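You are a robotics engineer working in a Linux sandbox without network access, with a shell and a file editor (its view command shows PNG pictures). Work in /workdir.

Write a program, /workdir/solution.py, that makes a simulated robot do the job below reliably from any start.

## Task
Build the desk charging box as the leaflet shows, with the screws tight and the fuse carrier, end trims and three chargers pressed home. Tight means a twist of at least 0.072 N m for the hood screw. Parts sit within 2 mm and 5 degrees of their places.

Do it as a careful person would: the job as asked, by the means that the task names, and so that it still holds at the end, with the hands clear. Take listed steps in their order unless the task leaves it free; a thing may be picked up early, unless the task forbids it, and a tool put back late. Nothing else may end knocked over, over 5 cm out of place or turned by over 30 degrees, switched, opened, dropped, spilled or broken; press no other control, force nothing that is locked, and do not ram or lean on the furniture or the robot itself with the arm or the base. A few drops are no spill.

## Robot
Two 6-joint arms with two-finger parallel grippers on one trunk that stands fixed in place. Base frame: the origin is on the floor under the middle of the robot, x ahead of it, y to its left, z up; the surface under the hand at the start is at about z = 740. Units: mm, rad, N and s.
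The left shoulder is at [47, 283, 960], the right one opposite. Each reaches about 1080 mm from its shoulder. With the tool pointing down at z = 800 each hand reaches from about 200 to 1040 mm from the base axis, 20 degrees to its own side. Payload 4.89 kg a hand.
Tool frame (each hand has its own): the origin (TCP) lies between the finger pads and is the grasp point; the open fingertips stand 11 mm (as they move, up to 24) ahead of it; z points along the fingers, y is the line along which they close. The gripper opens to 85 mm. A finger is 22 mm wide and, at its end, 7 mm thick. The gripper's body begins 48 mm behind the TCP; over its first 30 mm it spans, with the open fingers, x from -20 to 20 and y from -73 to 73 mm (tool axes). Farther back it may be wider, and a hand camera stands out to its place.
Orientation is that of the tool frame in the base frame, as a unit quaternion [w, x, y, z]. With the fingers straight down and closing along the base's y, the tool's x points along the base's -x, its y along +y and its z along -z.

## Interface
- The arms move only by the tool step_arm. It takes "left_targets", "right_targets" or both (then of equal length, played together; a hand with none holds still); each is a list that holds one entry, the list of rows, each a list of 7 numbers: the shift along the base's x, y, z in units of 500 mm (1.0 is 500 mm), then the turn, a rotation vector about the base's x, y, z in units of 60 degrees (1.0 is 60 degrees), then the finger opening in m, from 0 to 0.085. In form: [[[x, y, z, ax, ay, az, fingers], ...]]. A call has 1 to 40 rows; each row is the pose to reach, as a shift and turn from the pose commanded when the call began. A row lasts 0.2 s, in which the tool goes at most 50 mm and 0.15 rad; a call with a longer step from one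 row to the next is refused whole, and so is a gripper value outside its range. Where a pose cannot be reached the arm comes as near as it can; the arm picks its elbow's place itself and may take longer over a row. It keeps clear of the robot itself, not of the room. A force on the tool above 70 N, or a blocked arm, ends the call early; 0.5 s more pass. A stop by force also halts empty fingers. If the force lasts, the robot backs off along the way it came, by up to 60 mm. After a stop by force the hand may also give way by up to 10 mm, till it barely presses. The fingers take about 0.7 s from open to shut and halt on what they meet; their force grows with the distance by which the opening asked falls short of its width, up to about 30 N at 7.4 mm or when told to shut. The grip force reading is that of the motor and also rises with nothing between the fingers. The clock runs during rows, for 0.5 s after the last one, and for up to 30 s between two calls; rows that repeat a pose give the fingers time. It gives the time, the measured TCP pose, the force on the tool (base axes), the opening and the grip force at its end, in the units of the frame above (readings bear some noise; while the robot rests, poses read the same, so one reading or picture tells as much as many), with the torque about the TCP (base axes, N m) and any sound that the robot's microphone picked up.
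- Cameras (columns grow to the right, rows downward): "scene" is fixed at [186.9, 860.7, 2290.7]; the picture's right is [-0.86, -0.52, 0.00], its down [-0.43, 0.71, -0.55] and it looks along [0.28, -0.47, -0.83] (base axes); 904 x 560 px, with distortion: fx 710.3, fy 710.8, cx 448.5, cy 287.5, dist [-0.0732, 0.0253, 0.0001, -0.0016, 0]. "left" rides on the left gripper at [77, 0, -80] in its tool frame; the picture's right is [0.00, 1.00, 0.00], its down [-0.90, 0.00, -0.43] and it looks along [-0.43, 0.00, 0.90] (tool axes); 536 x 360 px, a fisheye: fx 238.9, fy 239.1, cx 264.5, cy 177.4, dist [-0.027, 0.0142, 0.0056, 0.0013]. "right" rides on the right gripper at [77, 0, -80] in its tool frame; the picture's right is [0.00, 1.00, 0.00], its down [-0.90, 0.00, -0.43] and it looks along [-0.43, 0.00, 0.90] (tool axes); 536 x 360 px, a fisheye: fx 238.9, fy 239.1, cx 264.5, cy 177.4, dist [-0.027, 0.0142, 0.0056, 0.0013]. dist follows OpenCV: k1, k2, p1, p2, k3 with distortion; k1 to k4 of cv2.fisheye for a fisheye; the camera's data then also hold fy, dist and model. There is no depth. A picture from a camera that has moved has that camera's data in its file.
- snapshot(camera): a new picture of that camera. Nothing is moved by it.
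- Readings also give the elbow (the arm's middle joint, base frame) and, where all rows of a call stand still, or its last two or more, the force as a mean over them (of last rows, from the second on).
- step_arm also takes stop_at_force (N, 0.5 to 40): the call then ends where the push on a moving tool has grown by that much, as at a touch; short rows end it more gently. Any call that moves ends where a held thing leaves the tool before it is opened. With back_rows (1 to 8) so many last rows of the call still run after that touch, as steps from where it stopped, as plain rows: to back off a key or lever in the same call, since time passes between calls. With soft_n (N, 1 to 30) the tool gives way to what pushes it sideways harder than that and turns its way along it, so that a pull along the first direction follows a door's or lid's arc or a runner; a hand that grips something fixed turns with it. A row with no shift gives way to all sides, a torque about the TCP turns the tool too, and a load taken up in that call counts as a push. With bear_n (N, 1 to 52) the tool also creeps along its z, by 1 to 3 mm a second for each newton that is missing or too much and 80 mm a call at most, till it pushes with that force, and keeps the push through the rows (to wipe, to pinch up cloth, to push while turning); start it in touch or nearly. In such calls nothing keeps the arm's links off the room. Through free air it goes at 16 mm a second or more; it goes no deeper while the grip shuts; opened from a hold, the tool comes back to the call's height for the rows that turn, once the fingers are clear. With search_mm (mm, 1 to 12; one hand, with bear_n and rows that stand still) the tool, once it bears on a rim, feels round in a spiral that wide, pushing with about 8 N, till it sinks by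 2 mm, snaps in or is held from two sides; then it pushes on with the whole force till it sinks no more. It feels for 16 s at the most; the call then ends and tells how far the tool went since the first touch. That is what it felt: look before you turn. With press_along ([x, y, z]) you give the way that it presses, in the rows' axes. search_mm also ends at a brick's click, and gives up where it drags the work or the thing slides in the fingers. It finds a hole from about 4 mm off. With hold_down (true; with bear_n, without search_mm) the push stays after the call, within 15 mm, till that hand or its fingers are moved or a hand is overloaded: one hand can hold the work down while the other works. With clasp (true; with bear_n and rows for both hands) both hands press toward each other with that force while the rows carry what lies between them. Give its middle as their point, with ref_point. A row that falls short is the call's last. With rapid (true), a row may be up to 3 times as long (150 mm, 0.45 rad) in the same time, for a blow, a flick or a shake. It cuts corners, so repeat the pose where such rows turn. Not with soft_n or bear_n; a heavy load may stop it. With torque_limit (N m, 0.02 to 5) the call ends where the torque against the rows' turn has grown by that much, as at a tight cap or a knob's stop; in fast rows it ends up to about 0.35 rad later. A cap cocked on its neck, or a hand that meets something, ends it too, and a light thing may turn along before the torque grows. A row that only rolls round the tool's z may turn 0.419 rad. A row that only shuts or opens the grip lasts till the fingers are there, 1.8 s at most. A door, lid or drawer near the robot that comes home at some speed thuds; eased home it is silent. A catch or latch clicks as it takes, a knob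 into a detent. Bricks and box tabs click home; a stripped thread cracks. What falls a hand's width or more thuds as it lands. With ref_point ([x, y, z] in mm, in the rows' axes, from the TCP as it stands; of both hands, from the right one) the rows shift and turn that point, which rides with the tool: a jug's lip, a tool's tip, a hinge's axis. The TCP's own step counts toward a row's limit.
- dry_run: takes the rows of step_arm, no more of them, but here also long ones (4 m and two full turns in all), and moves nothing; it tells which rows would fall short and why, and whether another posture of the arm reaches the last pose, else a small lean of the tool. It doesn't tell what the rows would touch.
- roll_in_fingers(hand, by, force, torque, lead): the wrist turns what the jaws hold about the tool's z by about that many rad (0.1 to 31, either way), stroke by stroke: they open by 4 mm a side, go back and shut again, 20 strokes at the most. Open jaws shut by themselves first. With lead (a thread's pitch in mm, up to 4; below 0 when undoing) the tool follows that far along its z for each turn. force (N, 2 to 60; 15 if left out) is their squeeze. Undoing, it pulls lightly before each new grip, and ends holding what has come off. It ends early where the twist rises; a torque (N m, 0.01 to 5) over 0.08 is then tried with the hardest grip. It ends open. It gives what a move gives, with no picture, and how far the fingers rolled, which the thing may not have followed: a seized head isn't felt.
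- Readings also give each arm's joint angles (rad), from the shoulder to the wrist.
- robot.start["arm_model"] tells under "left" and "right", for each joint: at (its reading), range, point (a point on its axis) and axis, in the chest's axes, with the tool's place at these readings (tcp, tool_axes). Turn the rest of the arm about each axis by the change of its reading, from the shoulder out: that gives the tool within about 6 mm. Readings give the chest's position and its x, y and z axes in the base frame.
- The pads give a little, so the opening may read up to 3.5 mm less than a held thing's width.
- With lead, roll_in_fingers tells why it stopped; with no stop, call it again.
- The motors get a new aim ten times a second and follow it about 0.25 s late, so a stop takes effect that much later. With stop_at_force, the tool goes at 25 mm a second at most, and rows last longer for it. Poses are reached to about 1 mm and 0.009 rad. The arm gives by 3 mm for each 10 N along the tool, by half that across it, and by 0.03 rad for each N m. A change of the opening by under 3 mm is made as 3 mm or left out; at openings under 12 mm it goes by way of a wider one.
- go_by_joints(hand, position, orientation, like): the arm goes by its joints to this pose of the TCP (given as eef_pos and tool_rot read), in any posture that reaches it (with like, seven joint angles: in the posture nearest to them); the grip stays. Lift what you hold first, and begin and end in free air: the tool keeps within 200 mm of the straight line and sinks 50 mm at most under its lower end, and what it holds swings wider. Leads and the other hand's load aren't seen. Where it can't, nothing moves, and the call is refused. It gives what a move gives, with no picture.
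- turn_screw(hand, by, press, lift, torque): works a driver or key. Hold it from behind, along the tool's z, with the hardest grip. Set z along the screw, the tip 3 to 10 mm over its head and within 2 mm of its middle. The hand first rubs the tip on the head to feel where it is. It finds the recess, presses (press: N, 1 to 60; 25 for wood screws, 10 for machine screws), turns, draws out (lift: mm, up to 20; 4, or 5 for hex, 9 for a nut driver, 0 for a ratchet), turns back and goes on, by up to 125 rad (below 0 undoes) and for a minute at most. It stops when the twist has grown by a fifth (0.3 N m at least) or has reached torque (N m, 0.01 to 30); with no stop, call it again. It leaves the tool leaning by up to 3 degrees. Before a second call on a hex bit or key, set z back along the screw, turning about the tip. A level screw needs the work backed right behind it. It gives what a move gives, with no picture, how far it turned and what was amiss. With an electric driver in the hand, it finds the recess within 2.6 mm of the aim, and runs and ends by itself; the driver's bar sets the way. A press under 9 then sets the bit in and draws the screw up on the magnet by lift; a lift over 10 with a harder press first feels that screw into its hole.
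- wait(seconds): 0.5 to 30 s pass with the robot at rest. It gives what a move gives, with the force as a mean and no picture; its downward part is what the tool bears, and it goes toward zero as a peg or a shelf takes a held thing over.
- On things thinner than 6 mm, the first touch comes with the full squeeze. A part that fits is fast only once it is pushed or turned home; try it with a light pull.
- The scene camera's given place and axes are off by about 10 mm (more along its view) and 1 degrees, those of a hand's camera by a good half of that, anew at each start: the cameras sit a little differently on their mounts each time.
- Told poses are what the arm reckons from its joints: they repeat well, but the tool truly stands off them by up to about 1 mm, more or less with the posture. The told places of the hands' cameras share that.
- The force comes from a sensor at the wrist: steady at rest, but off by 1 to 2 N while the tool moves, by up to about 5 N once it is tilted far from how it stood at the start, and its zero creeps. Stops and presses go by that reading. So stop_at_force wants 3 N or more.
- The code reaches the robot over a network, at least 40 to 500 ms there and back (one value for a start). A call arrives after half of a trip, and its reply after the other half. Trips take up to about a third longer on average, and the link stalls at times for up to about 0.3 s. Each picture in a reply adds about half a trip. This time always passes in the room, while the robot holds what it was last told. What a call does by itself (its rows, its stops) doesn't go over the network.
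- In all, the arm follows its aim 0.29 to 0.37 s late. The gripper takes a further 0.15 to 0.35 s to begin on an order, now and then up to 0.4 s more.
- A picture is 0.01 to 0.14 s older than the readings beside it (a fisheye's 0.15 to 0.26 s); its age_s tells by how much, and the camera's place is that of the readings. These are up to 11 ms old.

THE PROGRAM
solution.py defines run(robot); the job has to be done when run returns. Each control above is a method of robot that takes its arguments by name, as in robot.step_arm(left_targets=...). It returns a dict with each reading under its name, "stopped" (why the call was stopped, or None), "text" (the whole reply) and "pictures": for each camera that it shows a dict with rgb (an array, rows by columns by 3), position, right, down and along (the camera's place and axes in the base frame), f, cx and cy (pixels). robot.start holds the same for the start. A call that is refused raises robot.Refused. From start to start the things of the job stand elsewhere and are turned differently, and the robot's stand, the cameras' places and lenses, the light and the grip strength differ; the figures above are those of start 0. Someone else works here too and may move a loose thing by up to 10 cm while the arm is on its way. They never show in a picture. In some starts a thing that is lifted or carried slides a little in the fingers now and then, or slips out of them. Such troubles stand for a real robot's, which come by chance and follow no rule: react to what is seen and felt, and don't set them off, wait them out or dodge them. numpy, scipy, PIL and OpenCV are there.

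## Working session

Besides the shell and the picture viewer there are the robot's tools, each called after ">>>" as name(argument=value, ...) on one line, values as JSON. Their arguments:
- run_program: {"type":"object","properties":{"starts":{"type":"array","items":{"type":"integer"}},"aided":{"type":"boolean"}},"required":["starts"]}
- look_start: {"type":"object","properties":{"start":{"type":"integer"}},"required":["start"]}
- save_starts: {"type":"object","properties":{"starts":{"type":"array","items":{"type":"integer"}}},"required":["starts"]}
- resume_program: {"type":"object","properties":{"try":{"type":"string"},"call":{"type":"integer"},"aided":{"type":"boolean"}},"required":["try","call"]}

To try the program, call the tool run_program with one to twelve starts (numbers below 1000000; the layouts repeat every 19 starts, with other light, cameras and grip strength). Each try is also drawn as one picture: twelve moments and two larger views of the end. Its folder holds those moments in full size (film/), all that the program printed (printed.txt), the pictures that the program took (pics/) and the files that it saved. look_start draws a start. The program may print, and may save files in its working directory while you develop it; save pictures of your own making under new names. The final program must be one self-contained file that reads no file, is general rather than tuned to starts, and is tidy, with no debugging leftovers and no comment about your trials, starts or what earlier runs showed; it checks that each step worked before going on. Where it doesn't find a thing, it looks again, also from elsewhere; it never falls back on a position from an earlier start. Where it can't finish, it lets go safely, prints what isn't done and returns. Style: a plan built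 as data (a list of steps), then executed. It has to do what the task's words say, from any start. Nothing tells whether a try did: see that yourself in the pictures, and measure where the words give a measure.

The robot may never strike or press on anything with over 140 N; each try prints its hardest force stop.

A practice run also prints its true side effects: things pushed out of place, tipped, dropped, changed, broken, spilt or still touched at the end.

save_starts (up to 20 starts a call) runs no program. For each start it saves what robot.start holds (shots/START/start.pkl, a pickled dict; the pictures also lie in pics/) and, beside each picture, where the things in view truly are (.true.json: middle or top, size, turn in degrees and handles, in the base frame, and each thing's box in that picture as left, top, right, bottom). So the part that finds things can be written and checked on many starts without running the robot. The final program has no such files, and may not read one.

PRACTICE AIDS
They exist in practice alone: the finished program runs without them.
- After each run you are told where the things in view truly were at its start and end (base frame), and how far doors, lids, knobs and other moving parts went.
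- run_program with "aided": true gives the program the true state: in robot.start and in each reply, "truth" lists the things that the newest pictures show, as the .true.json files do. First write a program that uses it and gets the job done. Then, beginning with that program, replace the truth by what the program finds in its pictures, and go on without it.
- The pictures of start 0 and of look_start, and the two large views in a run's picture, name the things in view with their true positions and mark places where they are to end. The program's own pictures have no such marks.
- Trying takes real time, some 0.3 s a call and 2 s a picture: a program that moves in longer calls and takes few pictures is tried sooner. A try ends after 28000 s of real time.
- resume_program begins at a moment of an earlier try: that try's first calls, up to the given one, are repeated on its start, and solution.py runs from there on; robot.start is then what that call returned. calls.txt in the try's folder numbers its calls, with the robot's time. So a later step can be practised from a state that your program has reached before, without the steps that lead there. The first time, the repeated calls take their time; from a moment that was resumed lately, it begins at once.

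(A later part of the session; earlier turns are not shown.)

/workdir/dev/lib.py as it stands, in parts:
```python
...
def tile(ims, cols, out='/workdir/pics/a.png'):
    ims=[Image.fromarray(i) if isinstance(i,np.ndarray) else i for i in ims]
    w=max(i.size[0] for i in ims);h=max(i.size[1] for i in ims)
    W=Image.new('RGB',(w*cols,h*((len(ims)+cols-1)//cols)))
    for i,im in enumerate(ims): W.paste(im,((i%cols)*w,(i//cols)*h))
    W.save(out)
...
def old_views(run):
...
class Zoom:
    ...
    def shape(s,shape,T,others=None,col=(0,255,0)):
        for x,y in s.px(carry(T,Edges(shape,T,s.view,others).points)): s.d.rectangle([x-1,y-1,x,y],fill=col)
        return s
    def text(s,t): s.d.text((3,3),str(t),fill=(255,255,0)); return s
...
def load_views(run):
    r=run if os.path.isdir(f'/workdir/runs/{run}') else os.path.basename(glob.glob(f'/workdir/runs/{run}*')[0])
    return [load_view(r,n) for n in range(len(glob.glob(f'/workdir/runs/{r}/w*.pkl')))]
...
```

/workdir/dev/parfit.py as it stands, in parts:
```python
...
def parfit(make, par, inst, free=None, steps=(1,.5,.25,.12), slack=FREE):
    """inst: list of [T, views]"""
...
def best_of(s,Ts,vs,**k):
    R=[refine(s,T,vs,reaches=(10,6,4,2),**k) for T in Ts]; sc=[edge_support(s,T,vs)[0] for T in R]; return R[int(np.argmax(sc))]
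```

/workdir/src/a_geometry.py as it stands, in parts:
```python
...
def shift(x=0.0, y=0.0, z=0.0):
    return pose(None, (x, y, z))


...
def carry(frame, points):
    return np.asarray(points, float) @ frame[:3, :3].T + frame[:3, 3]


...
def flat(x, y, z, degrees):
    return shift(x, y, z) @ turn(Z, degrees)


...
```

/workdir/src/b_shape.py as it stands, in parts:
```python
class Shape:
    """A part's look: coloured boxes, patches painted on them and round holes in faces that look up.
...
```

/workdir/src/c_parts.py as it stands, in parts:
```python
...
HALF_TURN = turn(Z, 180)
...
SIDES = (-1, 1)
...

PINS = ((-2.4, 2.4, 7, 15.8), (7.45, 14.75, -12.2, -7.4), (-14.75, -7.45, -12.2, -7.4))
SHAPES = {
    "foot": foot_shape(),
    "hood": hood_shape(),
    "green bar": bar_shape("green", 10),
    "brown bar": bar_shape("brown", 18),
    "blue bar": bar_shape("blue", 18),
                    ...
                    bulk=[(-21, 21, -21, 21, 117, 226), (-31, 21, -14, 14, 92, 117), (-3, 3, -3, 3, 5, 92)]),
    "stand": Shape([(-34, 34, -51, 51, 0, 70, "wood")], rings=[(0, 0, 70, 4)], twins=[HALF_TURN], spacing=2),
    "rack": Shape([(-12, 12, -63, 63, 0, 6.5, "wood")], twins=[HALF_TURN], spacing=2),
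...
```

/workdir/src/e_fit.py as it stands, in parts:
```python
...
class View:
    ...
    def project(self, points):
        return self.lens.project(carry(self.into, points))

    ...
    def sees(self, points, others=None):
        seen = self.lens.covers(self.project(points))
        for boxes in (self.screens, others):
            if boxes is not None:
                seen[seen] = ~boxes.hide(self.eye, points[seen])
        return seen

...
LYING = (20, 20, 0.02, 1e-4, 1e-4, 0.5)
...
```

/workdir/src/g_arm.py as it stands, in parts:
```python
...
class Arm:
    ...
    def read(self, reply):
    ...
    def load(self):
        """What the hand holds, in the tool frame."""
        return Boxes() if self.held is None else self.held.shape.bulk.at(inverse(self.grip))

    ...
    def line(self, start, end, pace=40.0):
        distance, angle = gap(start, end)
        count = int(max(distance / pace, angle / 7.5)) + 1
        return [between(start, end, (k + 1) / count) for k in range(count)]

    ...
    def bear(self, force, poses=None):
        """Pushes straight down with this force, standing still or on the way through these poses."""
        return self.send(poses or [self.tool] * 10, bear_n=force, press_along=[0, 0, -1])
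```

```bash
cd /workdir
ls runs/010_start0 | grep state; ls runs/02[0-3]_start0 | grep state | head -30; grep -c . runs/023_start0/calls.txt; grep -v "picture" runs/023_start0/log.txt | grep -n "take\|examine\|DONE\|touch\|wiggled\|probe" | cut -c1-150 | head -70
```

```text
state_0372.pkl
state_0400.pkl
state_0431.pkl
state_0532.pkl
state_0608.pkl
state_0654.pkl
state_0683.pkl
state_0711.pkl
711
4:[537 106s] examine screw 0.97 [ 543.9 -299.2  742. ] y150.2 t78.0
5:[537 106s] take screw left 4.1 [-24.7   0.    0. ] y-0.0 t102.0 7.0
23:[555 139s]   taker sees 0.91 [ 1.18 -0.43  0.24] [-0.7 -0.5  0.1]
43:[569 167s]   probe [ 0.3  0.2 -0.5]
54:[575 176s]   touch [ 0.5 -0.2  0.1]
66:[582 188s]   touch [ 0.3 -0.3 -3.1]
68:[583 197s]   wiggled [ 0.5 -0.3 -3.2] [-1.2 -0.8  5. ]
70:[584 206s]   wiggled [ 0.6 -0.3 -3.2] [-1.4  0.4  6.7]
72:[585 213s]   wiggled [ 0.2 -0.4 -3.2] [-0.8 -0.1  4.4]
84:[592 226s]   touch [ 0.1 -0.  -2.9]
86:[593 234s]   wiggled [ 0.2  0.3 -3. ] [-1.3 -0.5  3.9]
88:[594 241s]   wiggled [ 0.3  0.2 -3. ] [-1.2 -0.3  4.4]
90:[595 249s]   wiggled [ 0.1  0.2 -3. ] [-1.  -1.2  4.3]
102:[602 262s]   touch [-0.3  0.3 -6.6]
104:[603 270s]   wiggled [ 0.7  0.1 -6.7] [-1.3  1.3  7. ]
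106:[604 278s]   wiggled [ 0.6 -0.  -6.7] [-0.5  1.5  4.1]
108:[605 286s]   wiggled [ 0.6  0.1 -6.8] [-0.1 -0.3  5.7]
111:[608 291s] DONE [([690.0, -282.0, 760.0], 0), ([689.0, -316.0, 760.0], 0), ([689.0, -350.0, 760.0], 0), ([674.0, -175.0, 788.0], 0)]
116:[613 297s] examine screw 0.95 [ 688.3 -281.4  751.5] y-8.7 t6.6
117:[613 298s] take screw right 8.8 [-0.  -3.5 36.3] y-90.0 t180.0 7.0
132:[624 320s]   probe [-0.3  0.7 -0.8]
141:[629 326s]   touch [ 0.1  0.6 -3. ]
143:[630 333s]   wiggled [ 0.2  0.3 -3.1] [-1.7 -0.9  4.2]
145:[631 338s]   wiggled [-0.   0.1 -3.1] [-1.3 -0.8  4.7]
147:[632 345s]   wiggled [ 0.1  0.1 -3.2] [-2.4 -0.4  4.5]
159:[639 355s]   touch [ 0.5 -0.3 -3. ]
161:[640 360s]   wiggled [ 0.5  0.4 -3.1] [0.1 0.5 4.2]
163:[641 365s]   wiggled [ 0.7  0.  -3.1] [-1.1 -0.3  4. ]
165:[642 371s]   wiggled [ 0.7  0.  -3.2] [0.2 0.4 5.9]
176:[648 380s]   touch [-0.6  0.3 -6.7]
178:[649 386s]   wiggled [-0.  -0.1 -6.7] [0.1 1.2 3.6]
180:[650 392s]   wiggled [ 0.2 -0.1 -6.7] [0.1 1.1 3.4]
182:[651 398s]   wiggled [ 0.2 -0.1 -6.8] [-0.1  0.4  3.5]
185:[654 400s] DONE [([645.0, -173.0, 788.0], 0), ([689.0, -316.0, 760.0], 0), ([689.0, -350.0, 760.0], 0), ([674.0, -175.0, 788.0], 0)]
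190:[659 406s] examine screw 0.91 [ 686.5 -313.4  751.6] y-37.0 t16.8
191:[659 406s] take screw right 8.8 [-3.5  0.  36.3] y-0.0 t180.0 7.0
207:[671 423s]   probe [ 0.5 -0.2 -0.7]
218:[677 431s]   touch [-0.1  0.5 -6.8]
220:[678 437s]   wiggled [ 0.6  0.3 -7.2] [0.9 2.  3.8]
222:[679 442s]   wiggled [ 0.6  0.3 -7.2] [1.4 1.3 3.5]
224:[680 449s]   wiggled [ 0.7  0.2 -7.3] [0.9 1.9 3.6]
227:[683 452s] DONE [([644.0, -174.0, 788.0], 0), ([699.0, 161.0, 788.0], 0), ([689.0, -350.0, 760.0], 0), ([674.0, -176.0, 788.0], 0)]
232:[688 460s] examine screw 0.92 [ 685.9 -347.7  751.6] y-31.1 t16.5
233:[688 461s] take screw right 8.8 [-3.5  0.  36.3] y180.0 t180.0 7.0
249:[700 478s]   probe [ 0.1 -0.1 -0.6]
261:[707 487s]   touch [ 0.3  0.  -3.5]
263:[708 492s]   wiggled [-0.3  0.2 -7.4] [0.7 1.3 2. ]
266:[711 495s] DONE [([644.0, -173.0, 788.0], 0), ([697.0, 161.0, 788.0], 0), ([667.0, 164.0, 788.0], 0), ([674.0, -176.0, 788.0], 0)]
```

```bash
cd /workdir/dev; cat > t2.py <<'EOF'
from lib import *
V=load_views('023'); ims=[]
for n in (17,18,24,25,31,32):
    v=V[n]; ims.append(Zoom(v,(689,-335,758),45,400,gain=1.2).text(n).im)
tile(ims,3)
W=[v for v in old_views('004_start0') if v]
ims=[]
for P,h in (((826,-362,765),130),((833,-15,757),70)):
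    P=np.array(P,float)
    vs=sorted([v for v in W if v.sees(P[None])[0]],key=lambda v:np.linalg.norm(v.eye-P))[:12]
    for v in vs[::4]: ims.append(Zoom(v,P,h,420,gain=1.2).text(v.eye.round()).im)
tile(ims,3,'/workdir/pics/b.png')
EOF
python3 t2.py
```

```text
(no output)
```

View /workdir/pics/a.png

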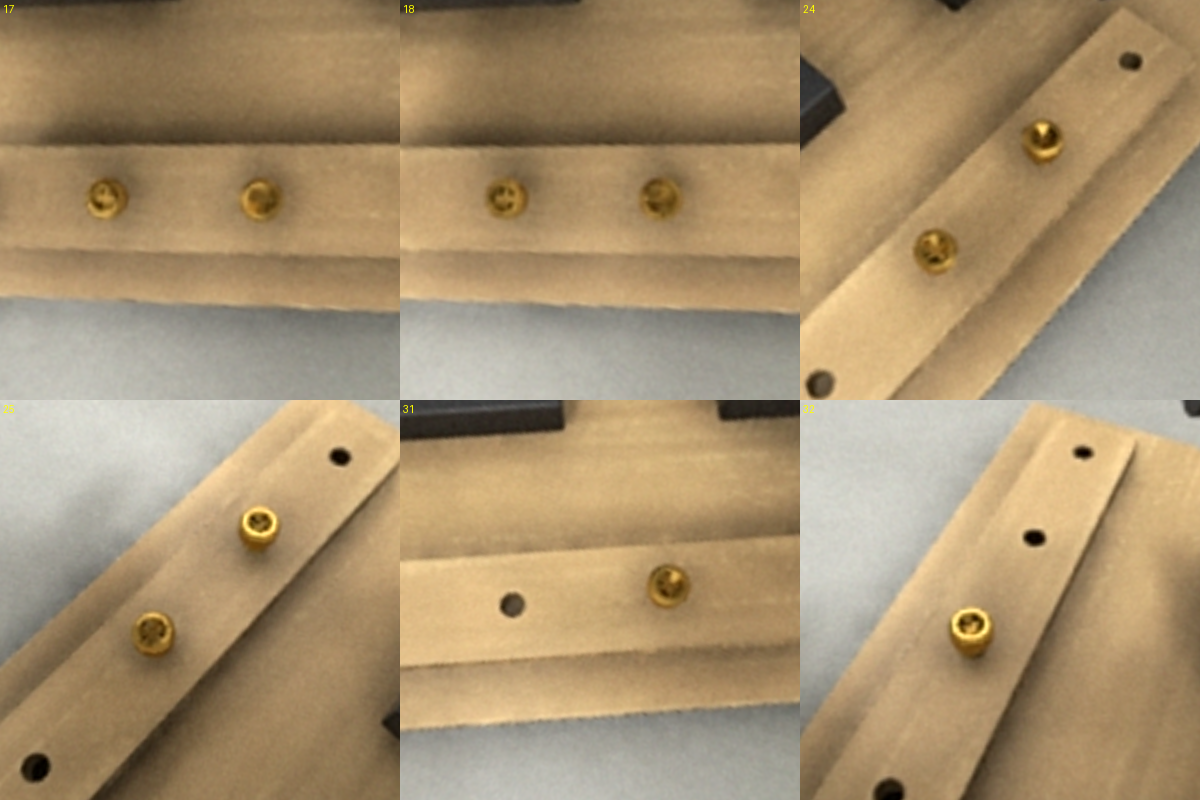

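View /workdir/pics/b.png

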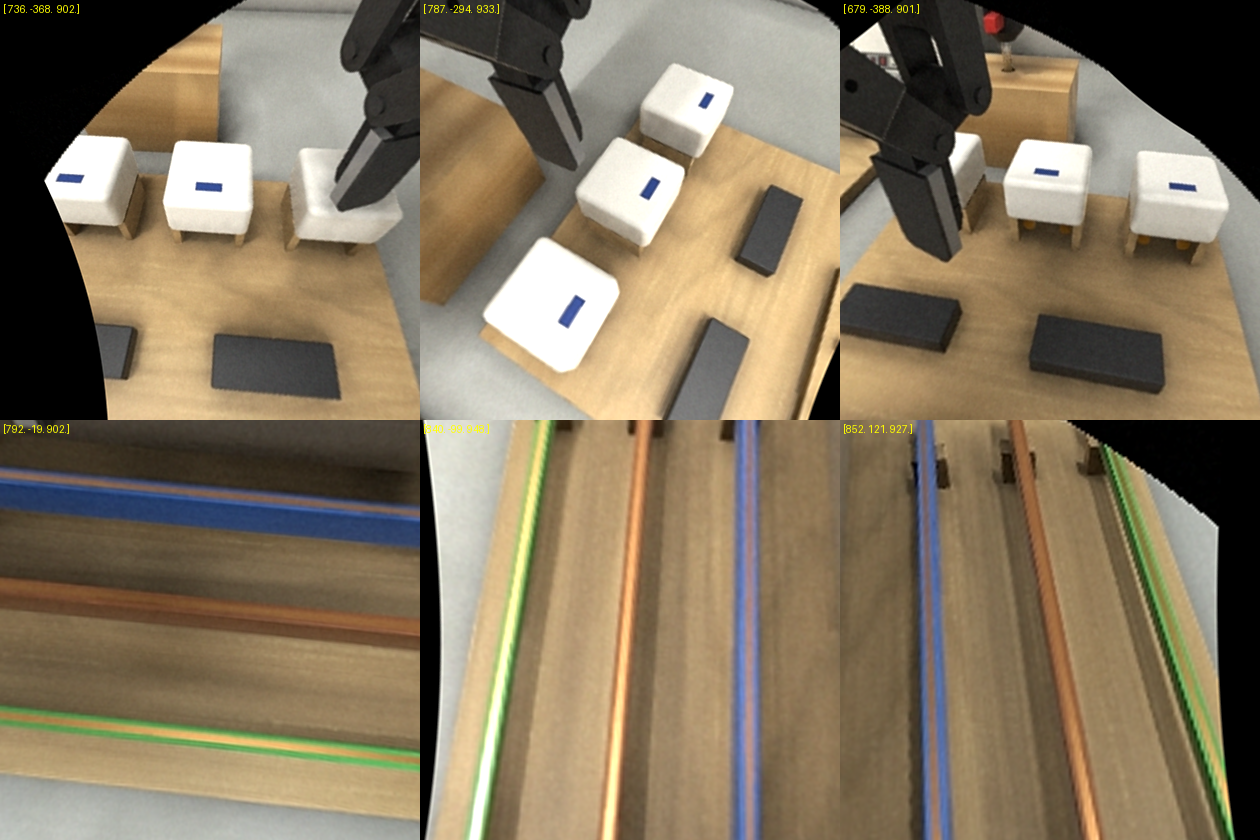

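```bash
cd /workdir/dev; cat > t2.py <<'EOF'
from lib import *
import sys
def mosaic(V,T,xr,yr,k,n=10,step=10,label=''):
    xs=np.arange(xr[0],xr[1],1/k)+.5/k; ys=np.arange(yr[1],yr[0],-1/k)-.5/k
    G=carry(T,np.stack(np.broadcast_arrays(xs[None],ys[:,None],0.),-1)); P=G.mean((0,1))
    vs=sorted([v for v in V if v.sees(P[None])[0]],key=lambda v:np.linalg.norm((v.eye-P)*(1.5,1.5,1)))[:n]
    A=0;W=1e-6
    for v in vs:
        uv=v.project(G).astype(np.float32); w=cv2.resize(v.sees(G[::4,::4].reshape(-1,3)).reshape(G[::4,::4].shape[:2]).astype(np.float32),G.shape[1::-1])>.99
        w=w/np.linalg.norm(G-v.eye,axis=2)**4*1e9
        A=A+w[...,None]*cv2.remap(v.image,uv[...,0],uv[...,1],cv2.INTER_CUBIC)/v.white*150; W=W+w
    im=Image.fromarray(np.clip(A/W[...,None]*1.2,0,255).astype(np.uint8)); d=ImageDraw.Draw(im,'RGBA')
    for x in np.arange(np.ceil(xr[0]/step)*step,xr[1],step): u=(x-xr[0])*k; d.line([(u,0),(u,len(ys))],fill=(255,255,0,45)); d.text((u+1,0),'%g'%x,fill=(255,255,0,255))
    for y in np.arange(np.ceil(yr[0]/step)*step,yr[1],step): v=(yr[1]-y)*k; d.line([(0,v),(len(xs),v)],fill=(255,255,0,45)); d.text((0,v+1),'%g'%y,fill=(255,255,0,255))
    d.text((30,12),label,fill=(0,255,255,255)); return im
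if __name__=='__main__':
    ims=[]
    for s in (5,11):
        V=[v for v in old_views(f'006_start{s}') if v]
        g=[t for t in pickle.load(open(f'/workdir/shots/all{s}.pkl','rb')) if t['name']=='green busbar'][0]['centre']
        for z in (752,761,774):
            ims.append(mosaic(V,shift(g[0],g[1],z),(-140,80),(-462,-232),2.4,label=f'{s} {z}',step=20))
    tile(ims,3)
EOF
python3 t2.py
```

```text
(no output)
```

View /workdir/pics/a.png

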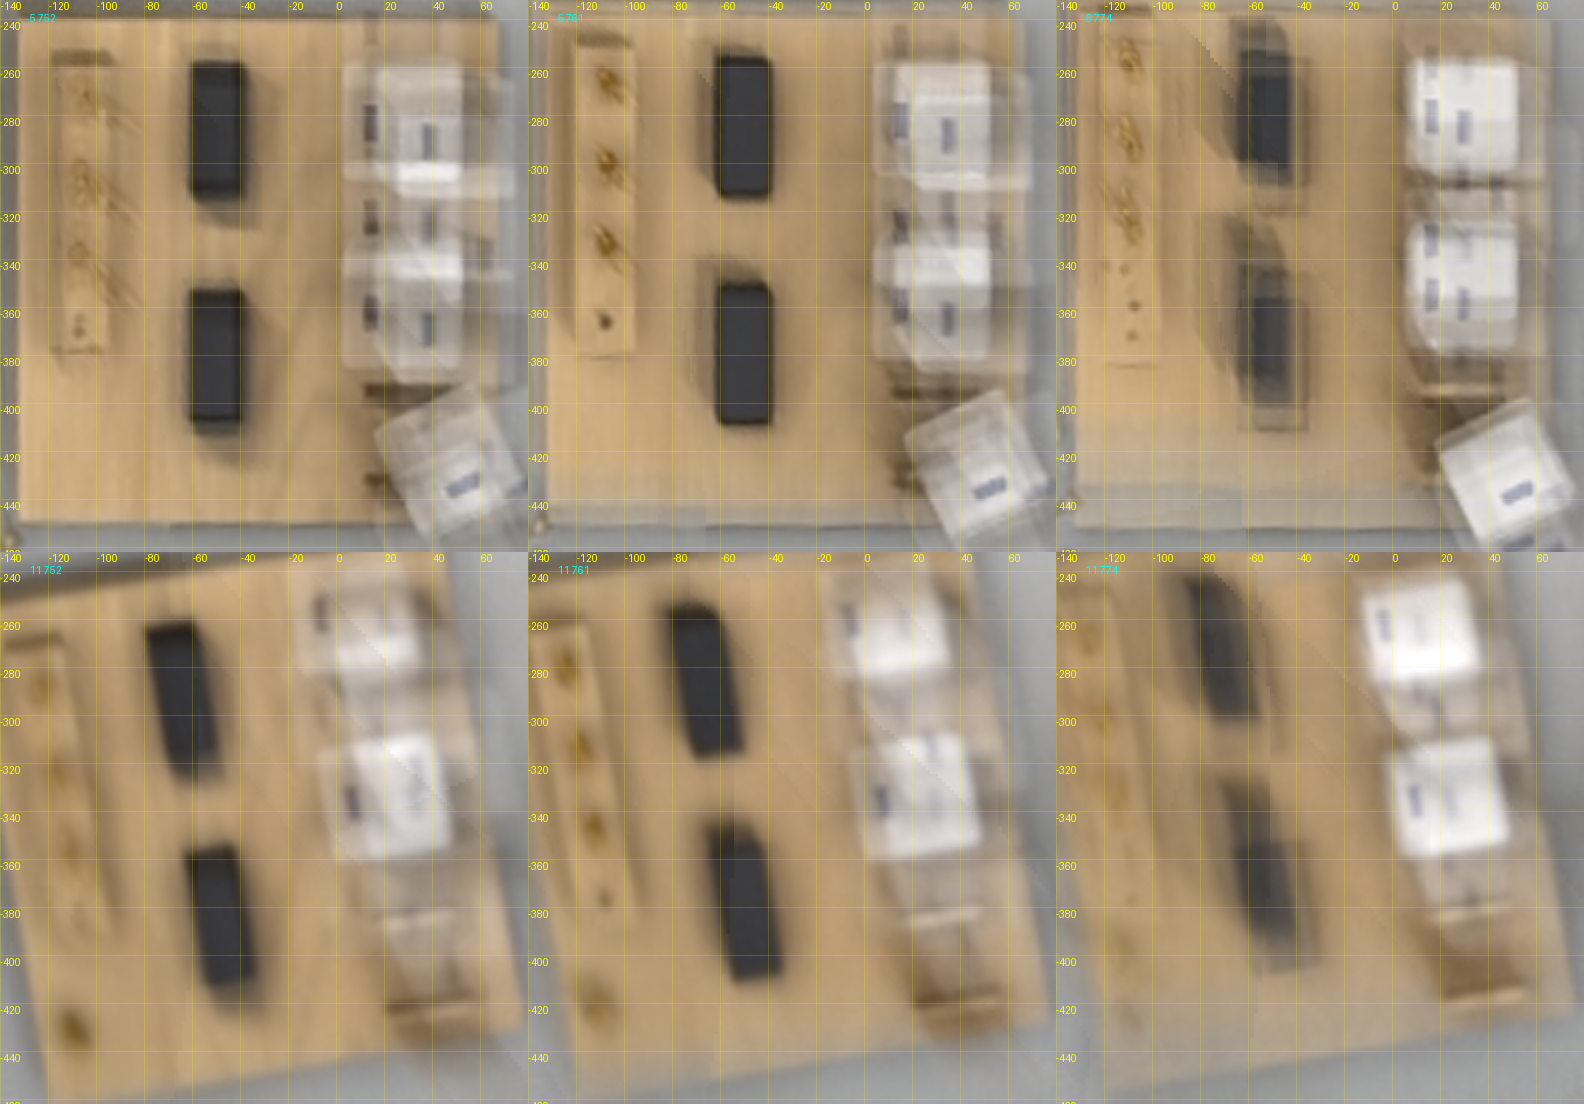

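```bash
cd /workdir/dev; cat > t3.py <<'EOF'
from lib import *
from t2 import mosaic
ims=[]
for r in ('004_start0','006_start1','006_start10','006_start11','006_start13','006_start17'):
    V=[v for v in old_views(r) if v]
    print(r,len(V),[tuple(v.eye.round().astype(int)) for v in V[:0]], np.percentile([v.eye[2] for v in V],[0,25,50,75,100]))
    xs=np.arange(330,1300,2.);ys=np.arange(760,-860,-2.)
    G=np.stack(np.broadcast_arrays(xs[None],ys[:,None],745.),-1);A=0;W=1e-9
    for v in V:
        uv=v.project(G).astype(np.float32); w=cv2.resize(v.sees(G[::4,::4].reshape(-1,3)).reshape(G[::4,::4].shape[:2]).astype(np.float32),G.shape[1::-1])>.99
        w=w/np.linalg.norm(G-v.eye,axis=2)**6*1e14
        A=A+w[...,None]*cv2.remap(v.image,uv[...,0],uv[...,1],cv2.INTER_CUBIC)/v.white*150; W=W+w
    ims.append(np.clip(A/W[...,None],0,255).astype(np.uint8))
tile(ims,3)
EOF
python3 t3.py
```

```text
004_start0 95 [] [ 857.68  901.31  902.23  954.67 1147.4 ]
006_start1 22 [] [ 935.37  976.88 1014.57 1122.8  1149.97]
006_start10 22 [] [ 937.59  979.78 1017.3  1126.38 1149.48]
006_start11 22 [] [ 931.28  969.91 1006.74 1116.18 1141.5 ]
006_start13 22 [] [ 927.56  966.2  1004.53 1112.54 1137.67]
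006_start17 22 [] [ 930.85  971.65 1009.46 1116.76 1140.65]
```

View /workdir/pics/a.png

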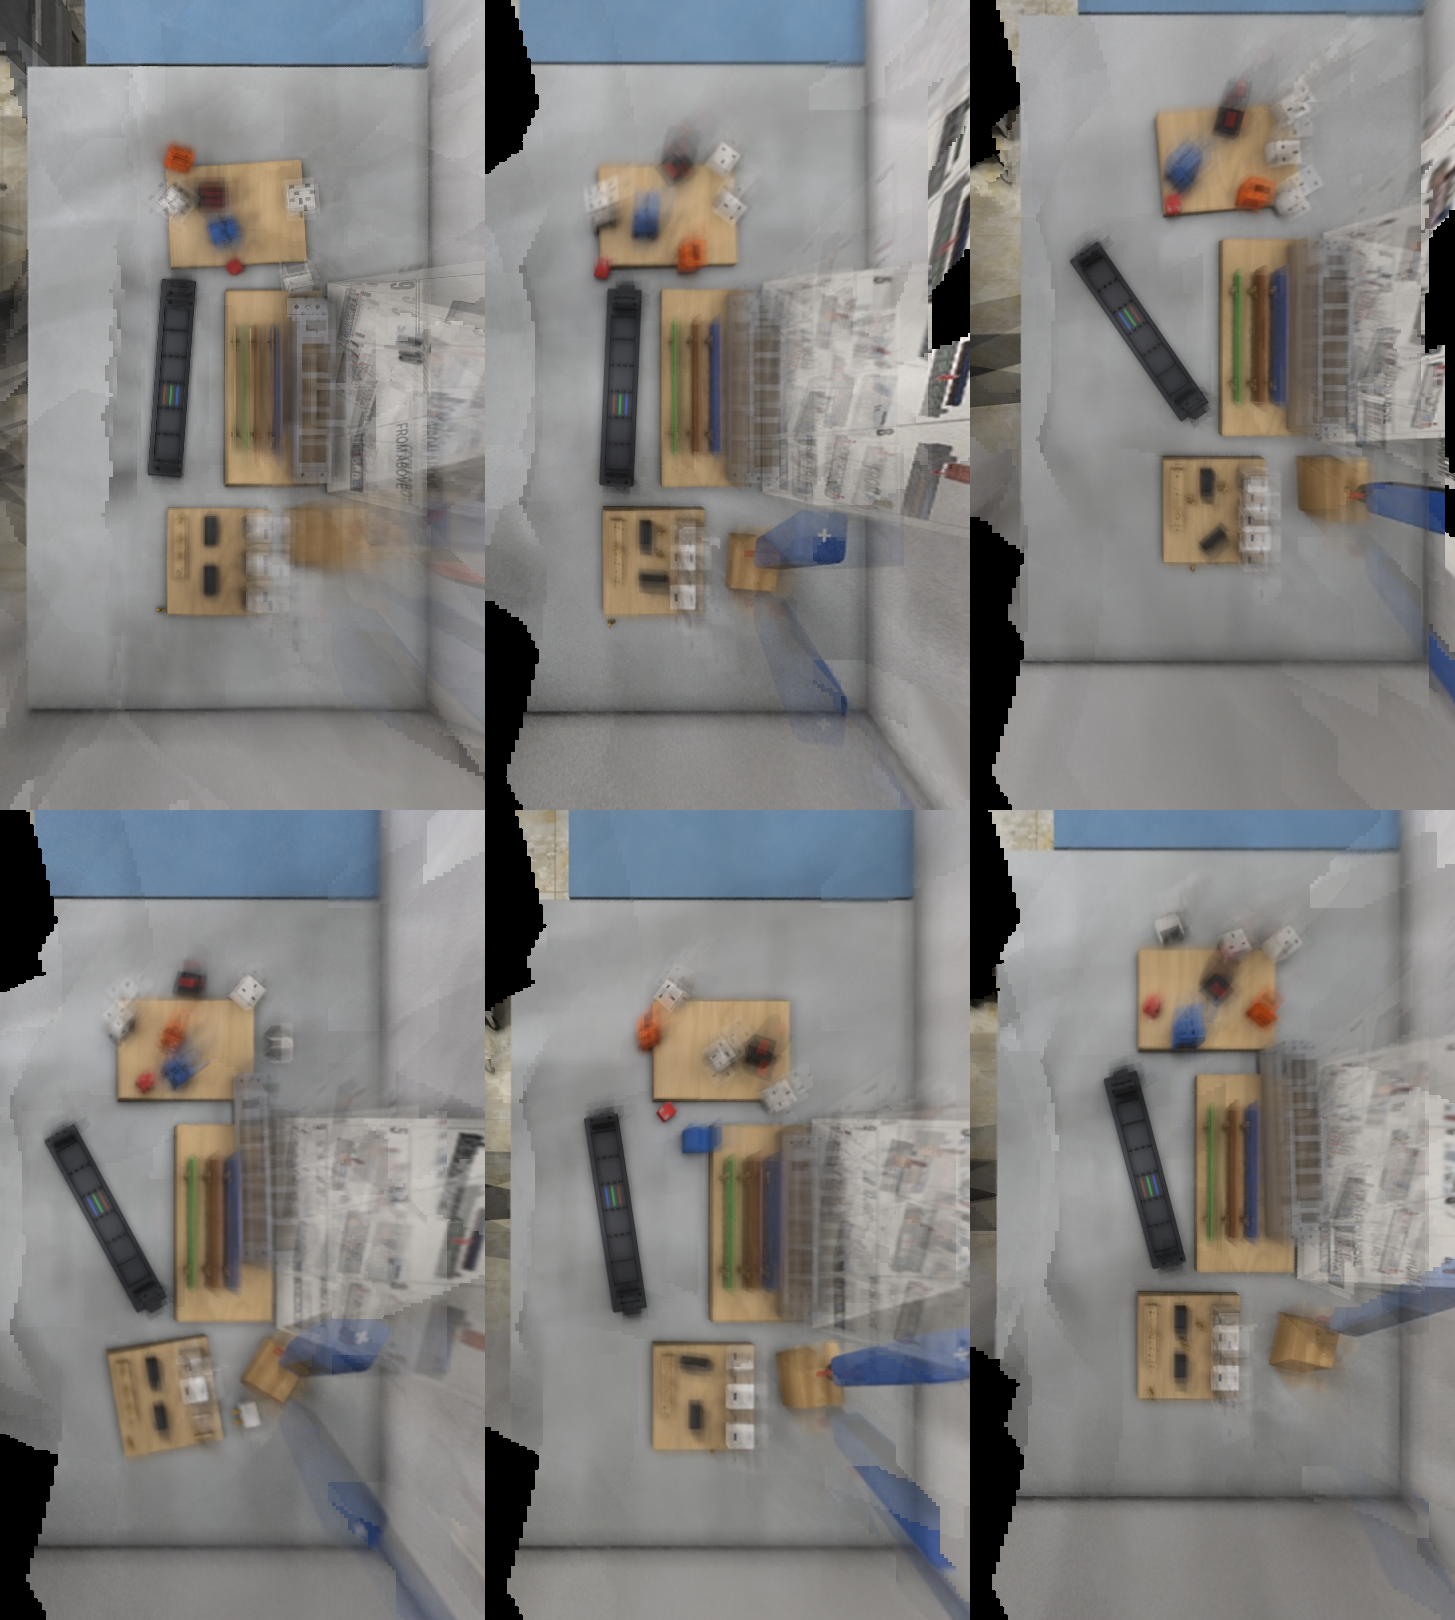

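```bash
cd /workdir/dev; cat parfit.py; cat > t3.py <<'EOF'
from lib import *
from t2 import mosaic
V=[v for v in old_views('004_start0') if v]
ims=[mosaic(V,shift(763,-359.5,z),(-112,112),(-115,115),2.6,n=8,label=f'{z}',step=20) for z in (752,761)]
ims+=[mosaic(V,shift(933,-310,810),(-112,112),(-115,115),2.6,n=8,label='stand',step=20)]
ims+=[mosaic(V,shift(880,-15+y,z),(-112,112),(-115,115),2.6,n=8,label=f'mid {y} {z}',step=20) for y,z in ((100,752),(-100,766))]
ims+=[mosaic(V,flat(798,333.5,752,2.9),(-150,150),(-115,115),1.95,n=8,label=f'left',step=20)]
tile(ims,3)
EOF
python3 t3.py
```

```text
from lib import *
def parfit(make, par, inst, free=None, steps=(1,.5,.25,.12), slack=FREE):
    """inst: list of [T, views]"""
    par=dict(par)
    def score(p):
        s=make(**p); tot=0;n=0
        for T,vs in inst:
            a,b=edge_support(s,T,vs); tot+=a*b; n+=b
        return tot/n
    for st in steps:
        s=make(**par)
        for it in inst: it[0]=refine(s,it[0],it[1],slack=slack,reaches=(4,2,1.5) if st>=1 else (2,1.5))
        best=score(par)
        for k in (free or par):
            for sg in (1,-1):
                ok=False
                for _ in range(4):
                    q=dict(par); q[k]+=sg*st; sc=score(q)
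                    if sc>best+1e-4: best=sc; par=q; ok=True
                    else: break
                if ok: break
    s=make(**par)
    for it in inst: it[0]=refine(s,it[0],it[1],slack=slack,reaches=(2,1.5))
    print({k:round(v,2) for k,v in par.items()},round(best,3))
    for T,vs in inst: print('  ',desc(T))
    return s
def best_of(s,Ts,vs,**k):
    R=[refine(s,T,vs,reaches=(10,6,4,2),**k) for T in Ts]; sc=[edge_support(s,T,vs)[0] for T in R]; return R[int(np.argmax(sc))]
```

View /workdir/pics/a.png

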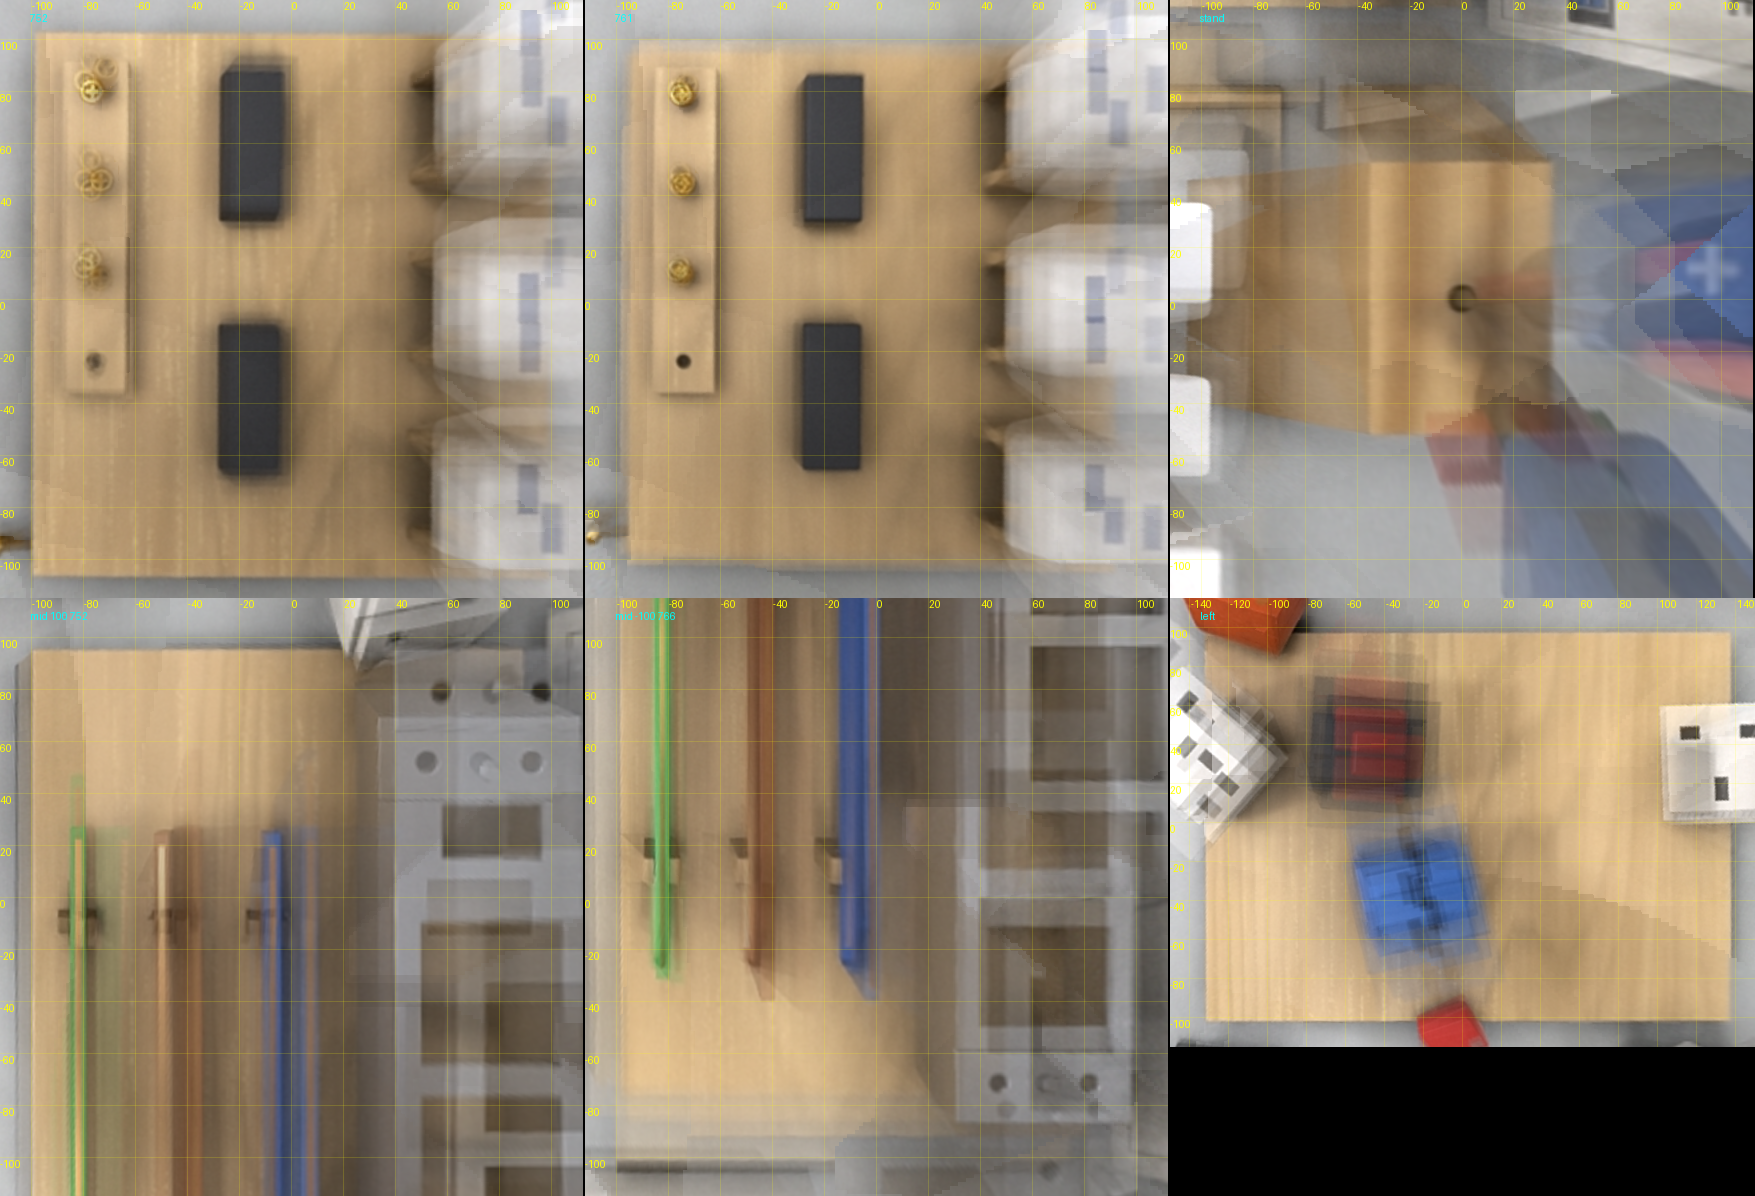

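```bash
cd /workdir; python3 - <<'EOF'
import re
p='src/c_parts.py'; s=open(p).read()
a=s.index('    "stand": Shape(')
s=s[:a]+'''    "stand": Shape([(-35, 35, -52.5, 52.5, 0, 70, "wood")], rings=[(0, 0, 70, 4)], twins=[HALF_TURN], spacing=2),
    "module board": board_shape(134.5, 99, twins=[HALF_TURN]),
    "bar board": board_shape(99, 195, [(x + 3.5 * side, x + 7.5 * side, y - 5, y + 5, 12, 28, "wood")
                                       for x in (-82, -46, -10) for y in (-90, 90) for side in SIDES]),
    "tray": board_shape(99, 104, [(-86, -62, -33, 92, 12, 20, "wood"),
                                  *[(46, 81, y + 17 * side, y + 21 * side, 12, 34, "wood") for y in (-68, 0, 68) for side in SIDES]]),
}
BOARDS = ("bar board", "module board", "tray")
PARTS = [kind for kind in SHAPES if kind not in ("foot", "driver", "stand", *BOARDS)]
'''
s=s.replace('''PINS = ((''','''def board_shape(half_x, half_y, fixtures=(), twins=()):
    return Shape([(-half_x, half_x, -half_y, half_y, 0, 12, "wood"), *fixtures], twins=twins, spacing=4)


PINS = ((''')
open(p,'w').write(s)
EOF
cd dev; cat > t3.py <<'EOF'
from parfit import *
R={r:[v for v in old_views(r) if v] for r in ('004_start0','006_start1','006_start10','006_start13')}
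G={'004_start0':(797,-15),'006_start1':(697,-15),'006_start10':(847,85),'006_start13':(797,-65)}
for name,off,yaw,par in (('module board',(3,345),0,dict(half_x=134.5,half_y=99)),('bar board',(82,0),0,dict(half_x=99,half_y=195)),('tray',(-34.5,-347),0,dict(half_x=99,half_y=104))):
    inst=[]
    for r,V in R.items():
        P=np.r_[np.add(G[r],off),740]; vs=sorted(V,key=lambda v:np.linalg.norm(v.eye-P))[:30:3] if len(V)>30 else sorted(V,key=lambda v:np.linalg.norm(v.eye-P))[:8]
        inst.append([best_of(board_shape(**par),[flat(*P,a) for a in (0,3,-3)],vs,slack=LYING),vs])
    parfit(board_shape,par,inst,slack=LYING,steps=(1,.5,.25))
EOF
python3 t3.py
```

```text
{'half_x': 134.5, 'half_y': 99.5} 0.652
   p [800.7 331.3 740. ] yaw 3.0 tilt 0.0
   p [692.4 327.1 740. ] yaw 1.3 tilt 0.0
   p [842.9 432.9 740. ] yaw 4.7 tilt 0.0
   p [799.4 278.8 740. ] yaw -0.0 tilt 0.0
{'half_x': 99, 'half_y': 194.5} 0.728
   p [879.4 -14.2 740. ] yaw 0.0 tilt 0.0
   p [778.9 -14.8 740. ] yaw 0.0 tilt 0.0
   p [928.3  85.9 740. ] yaw -0.1 tilt 0.0
   p [878.6 -65.7 740. ] yaw -0.1 tilt 0.0
{'half_x': 99.25, 'half_y': 104.5} 0.713
   p [ 763. -362.  740.] yaw -0.3 tilt 0.0
   p [ 664.8 -359.5  740. ] yaw -0.0 tilt 0.0
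   p [ 814.1 -258.1  740. ] yaw 0.2 tilt 0.0
   p [ 763.7 -409.8  740. ] yaw -0.0 tilt 0.0
```

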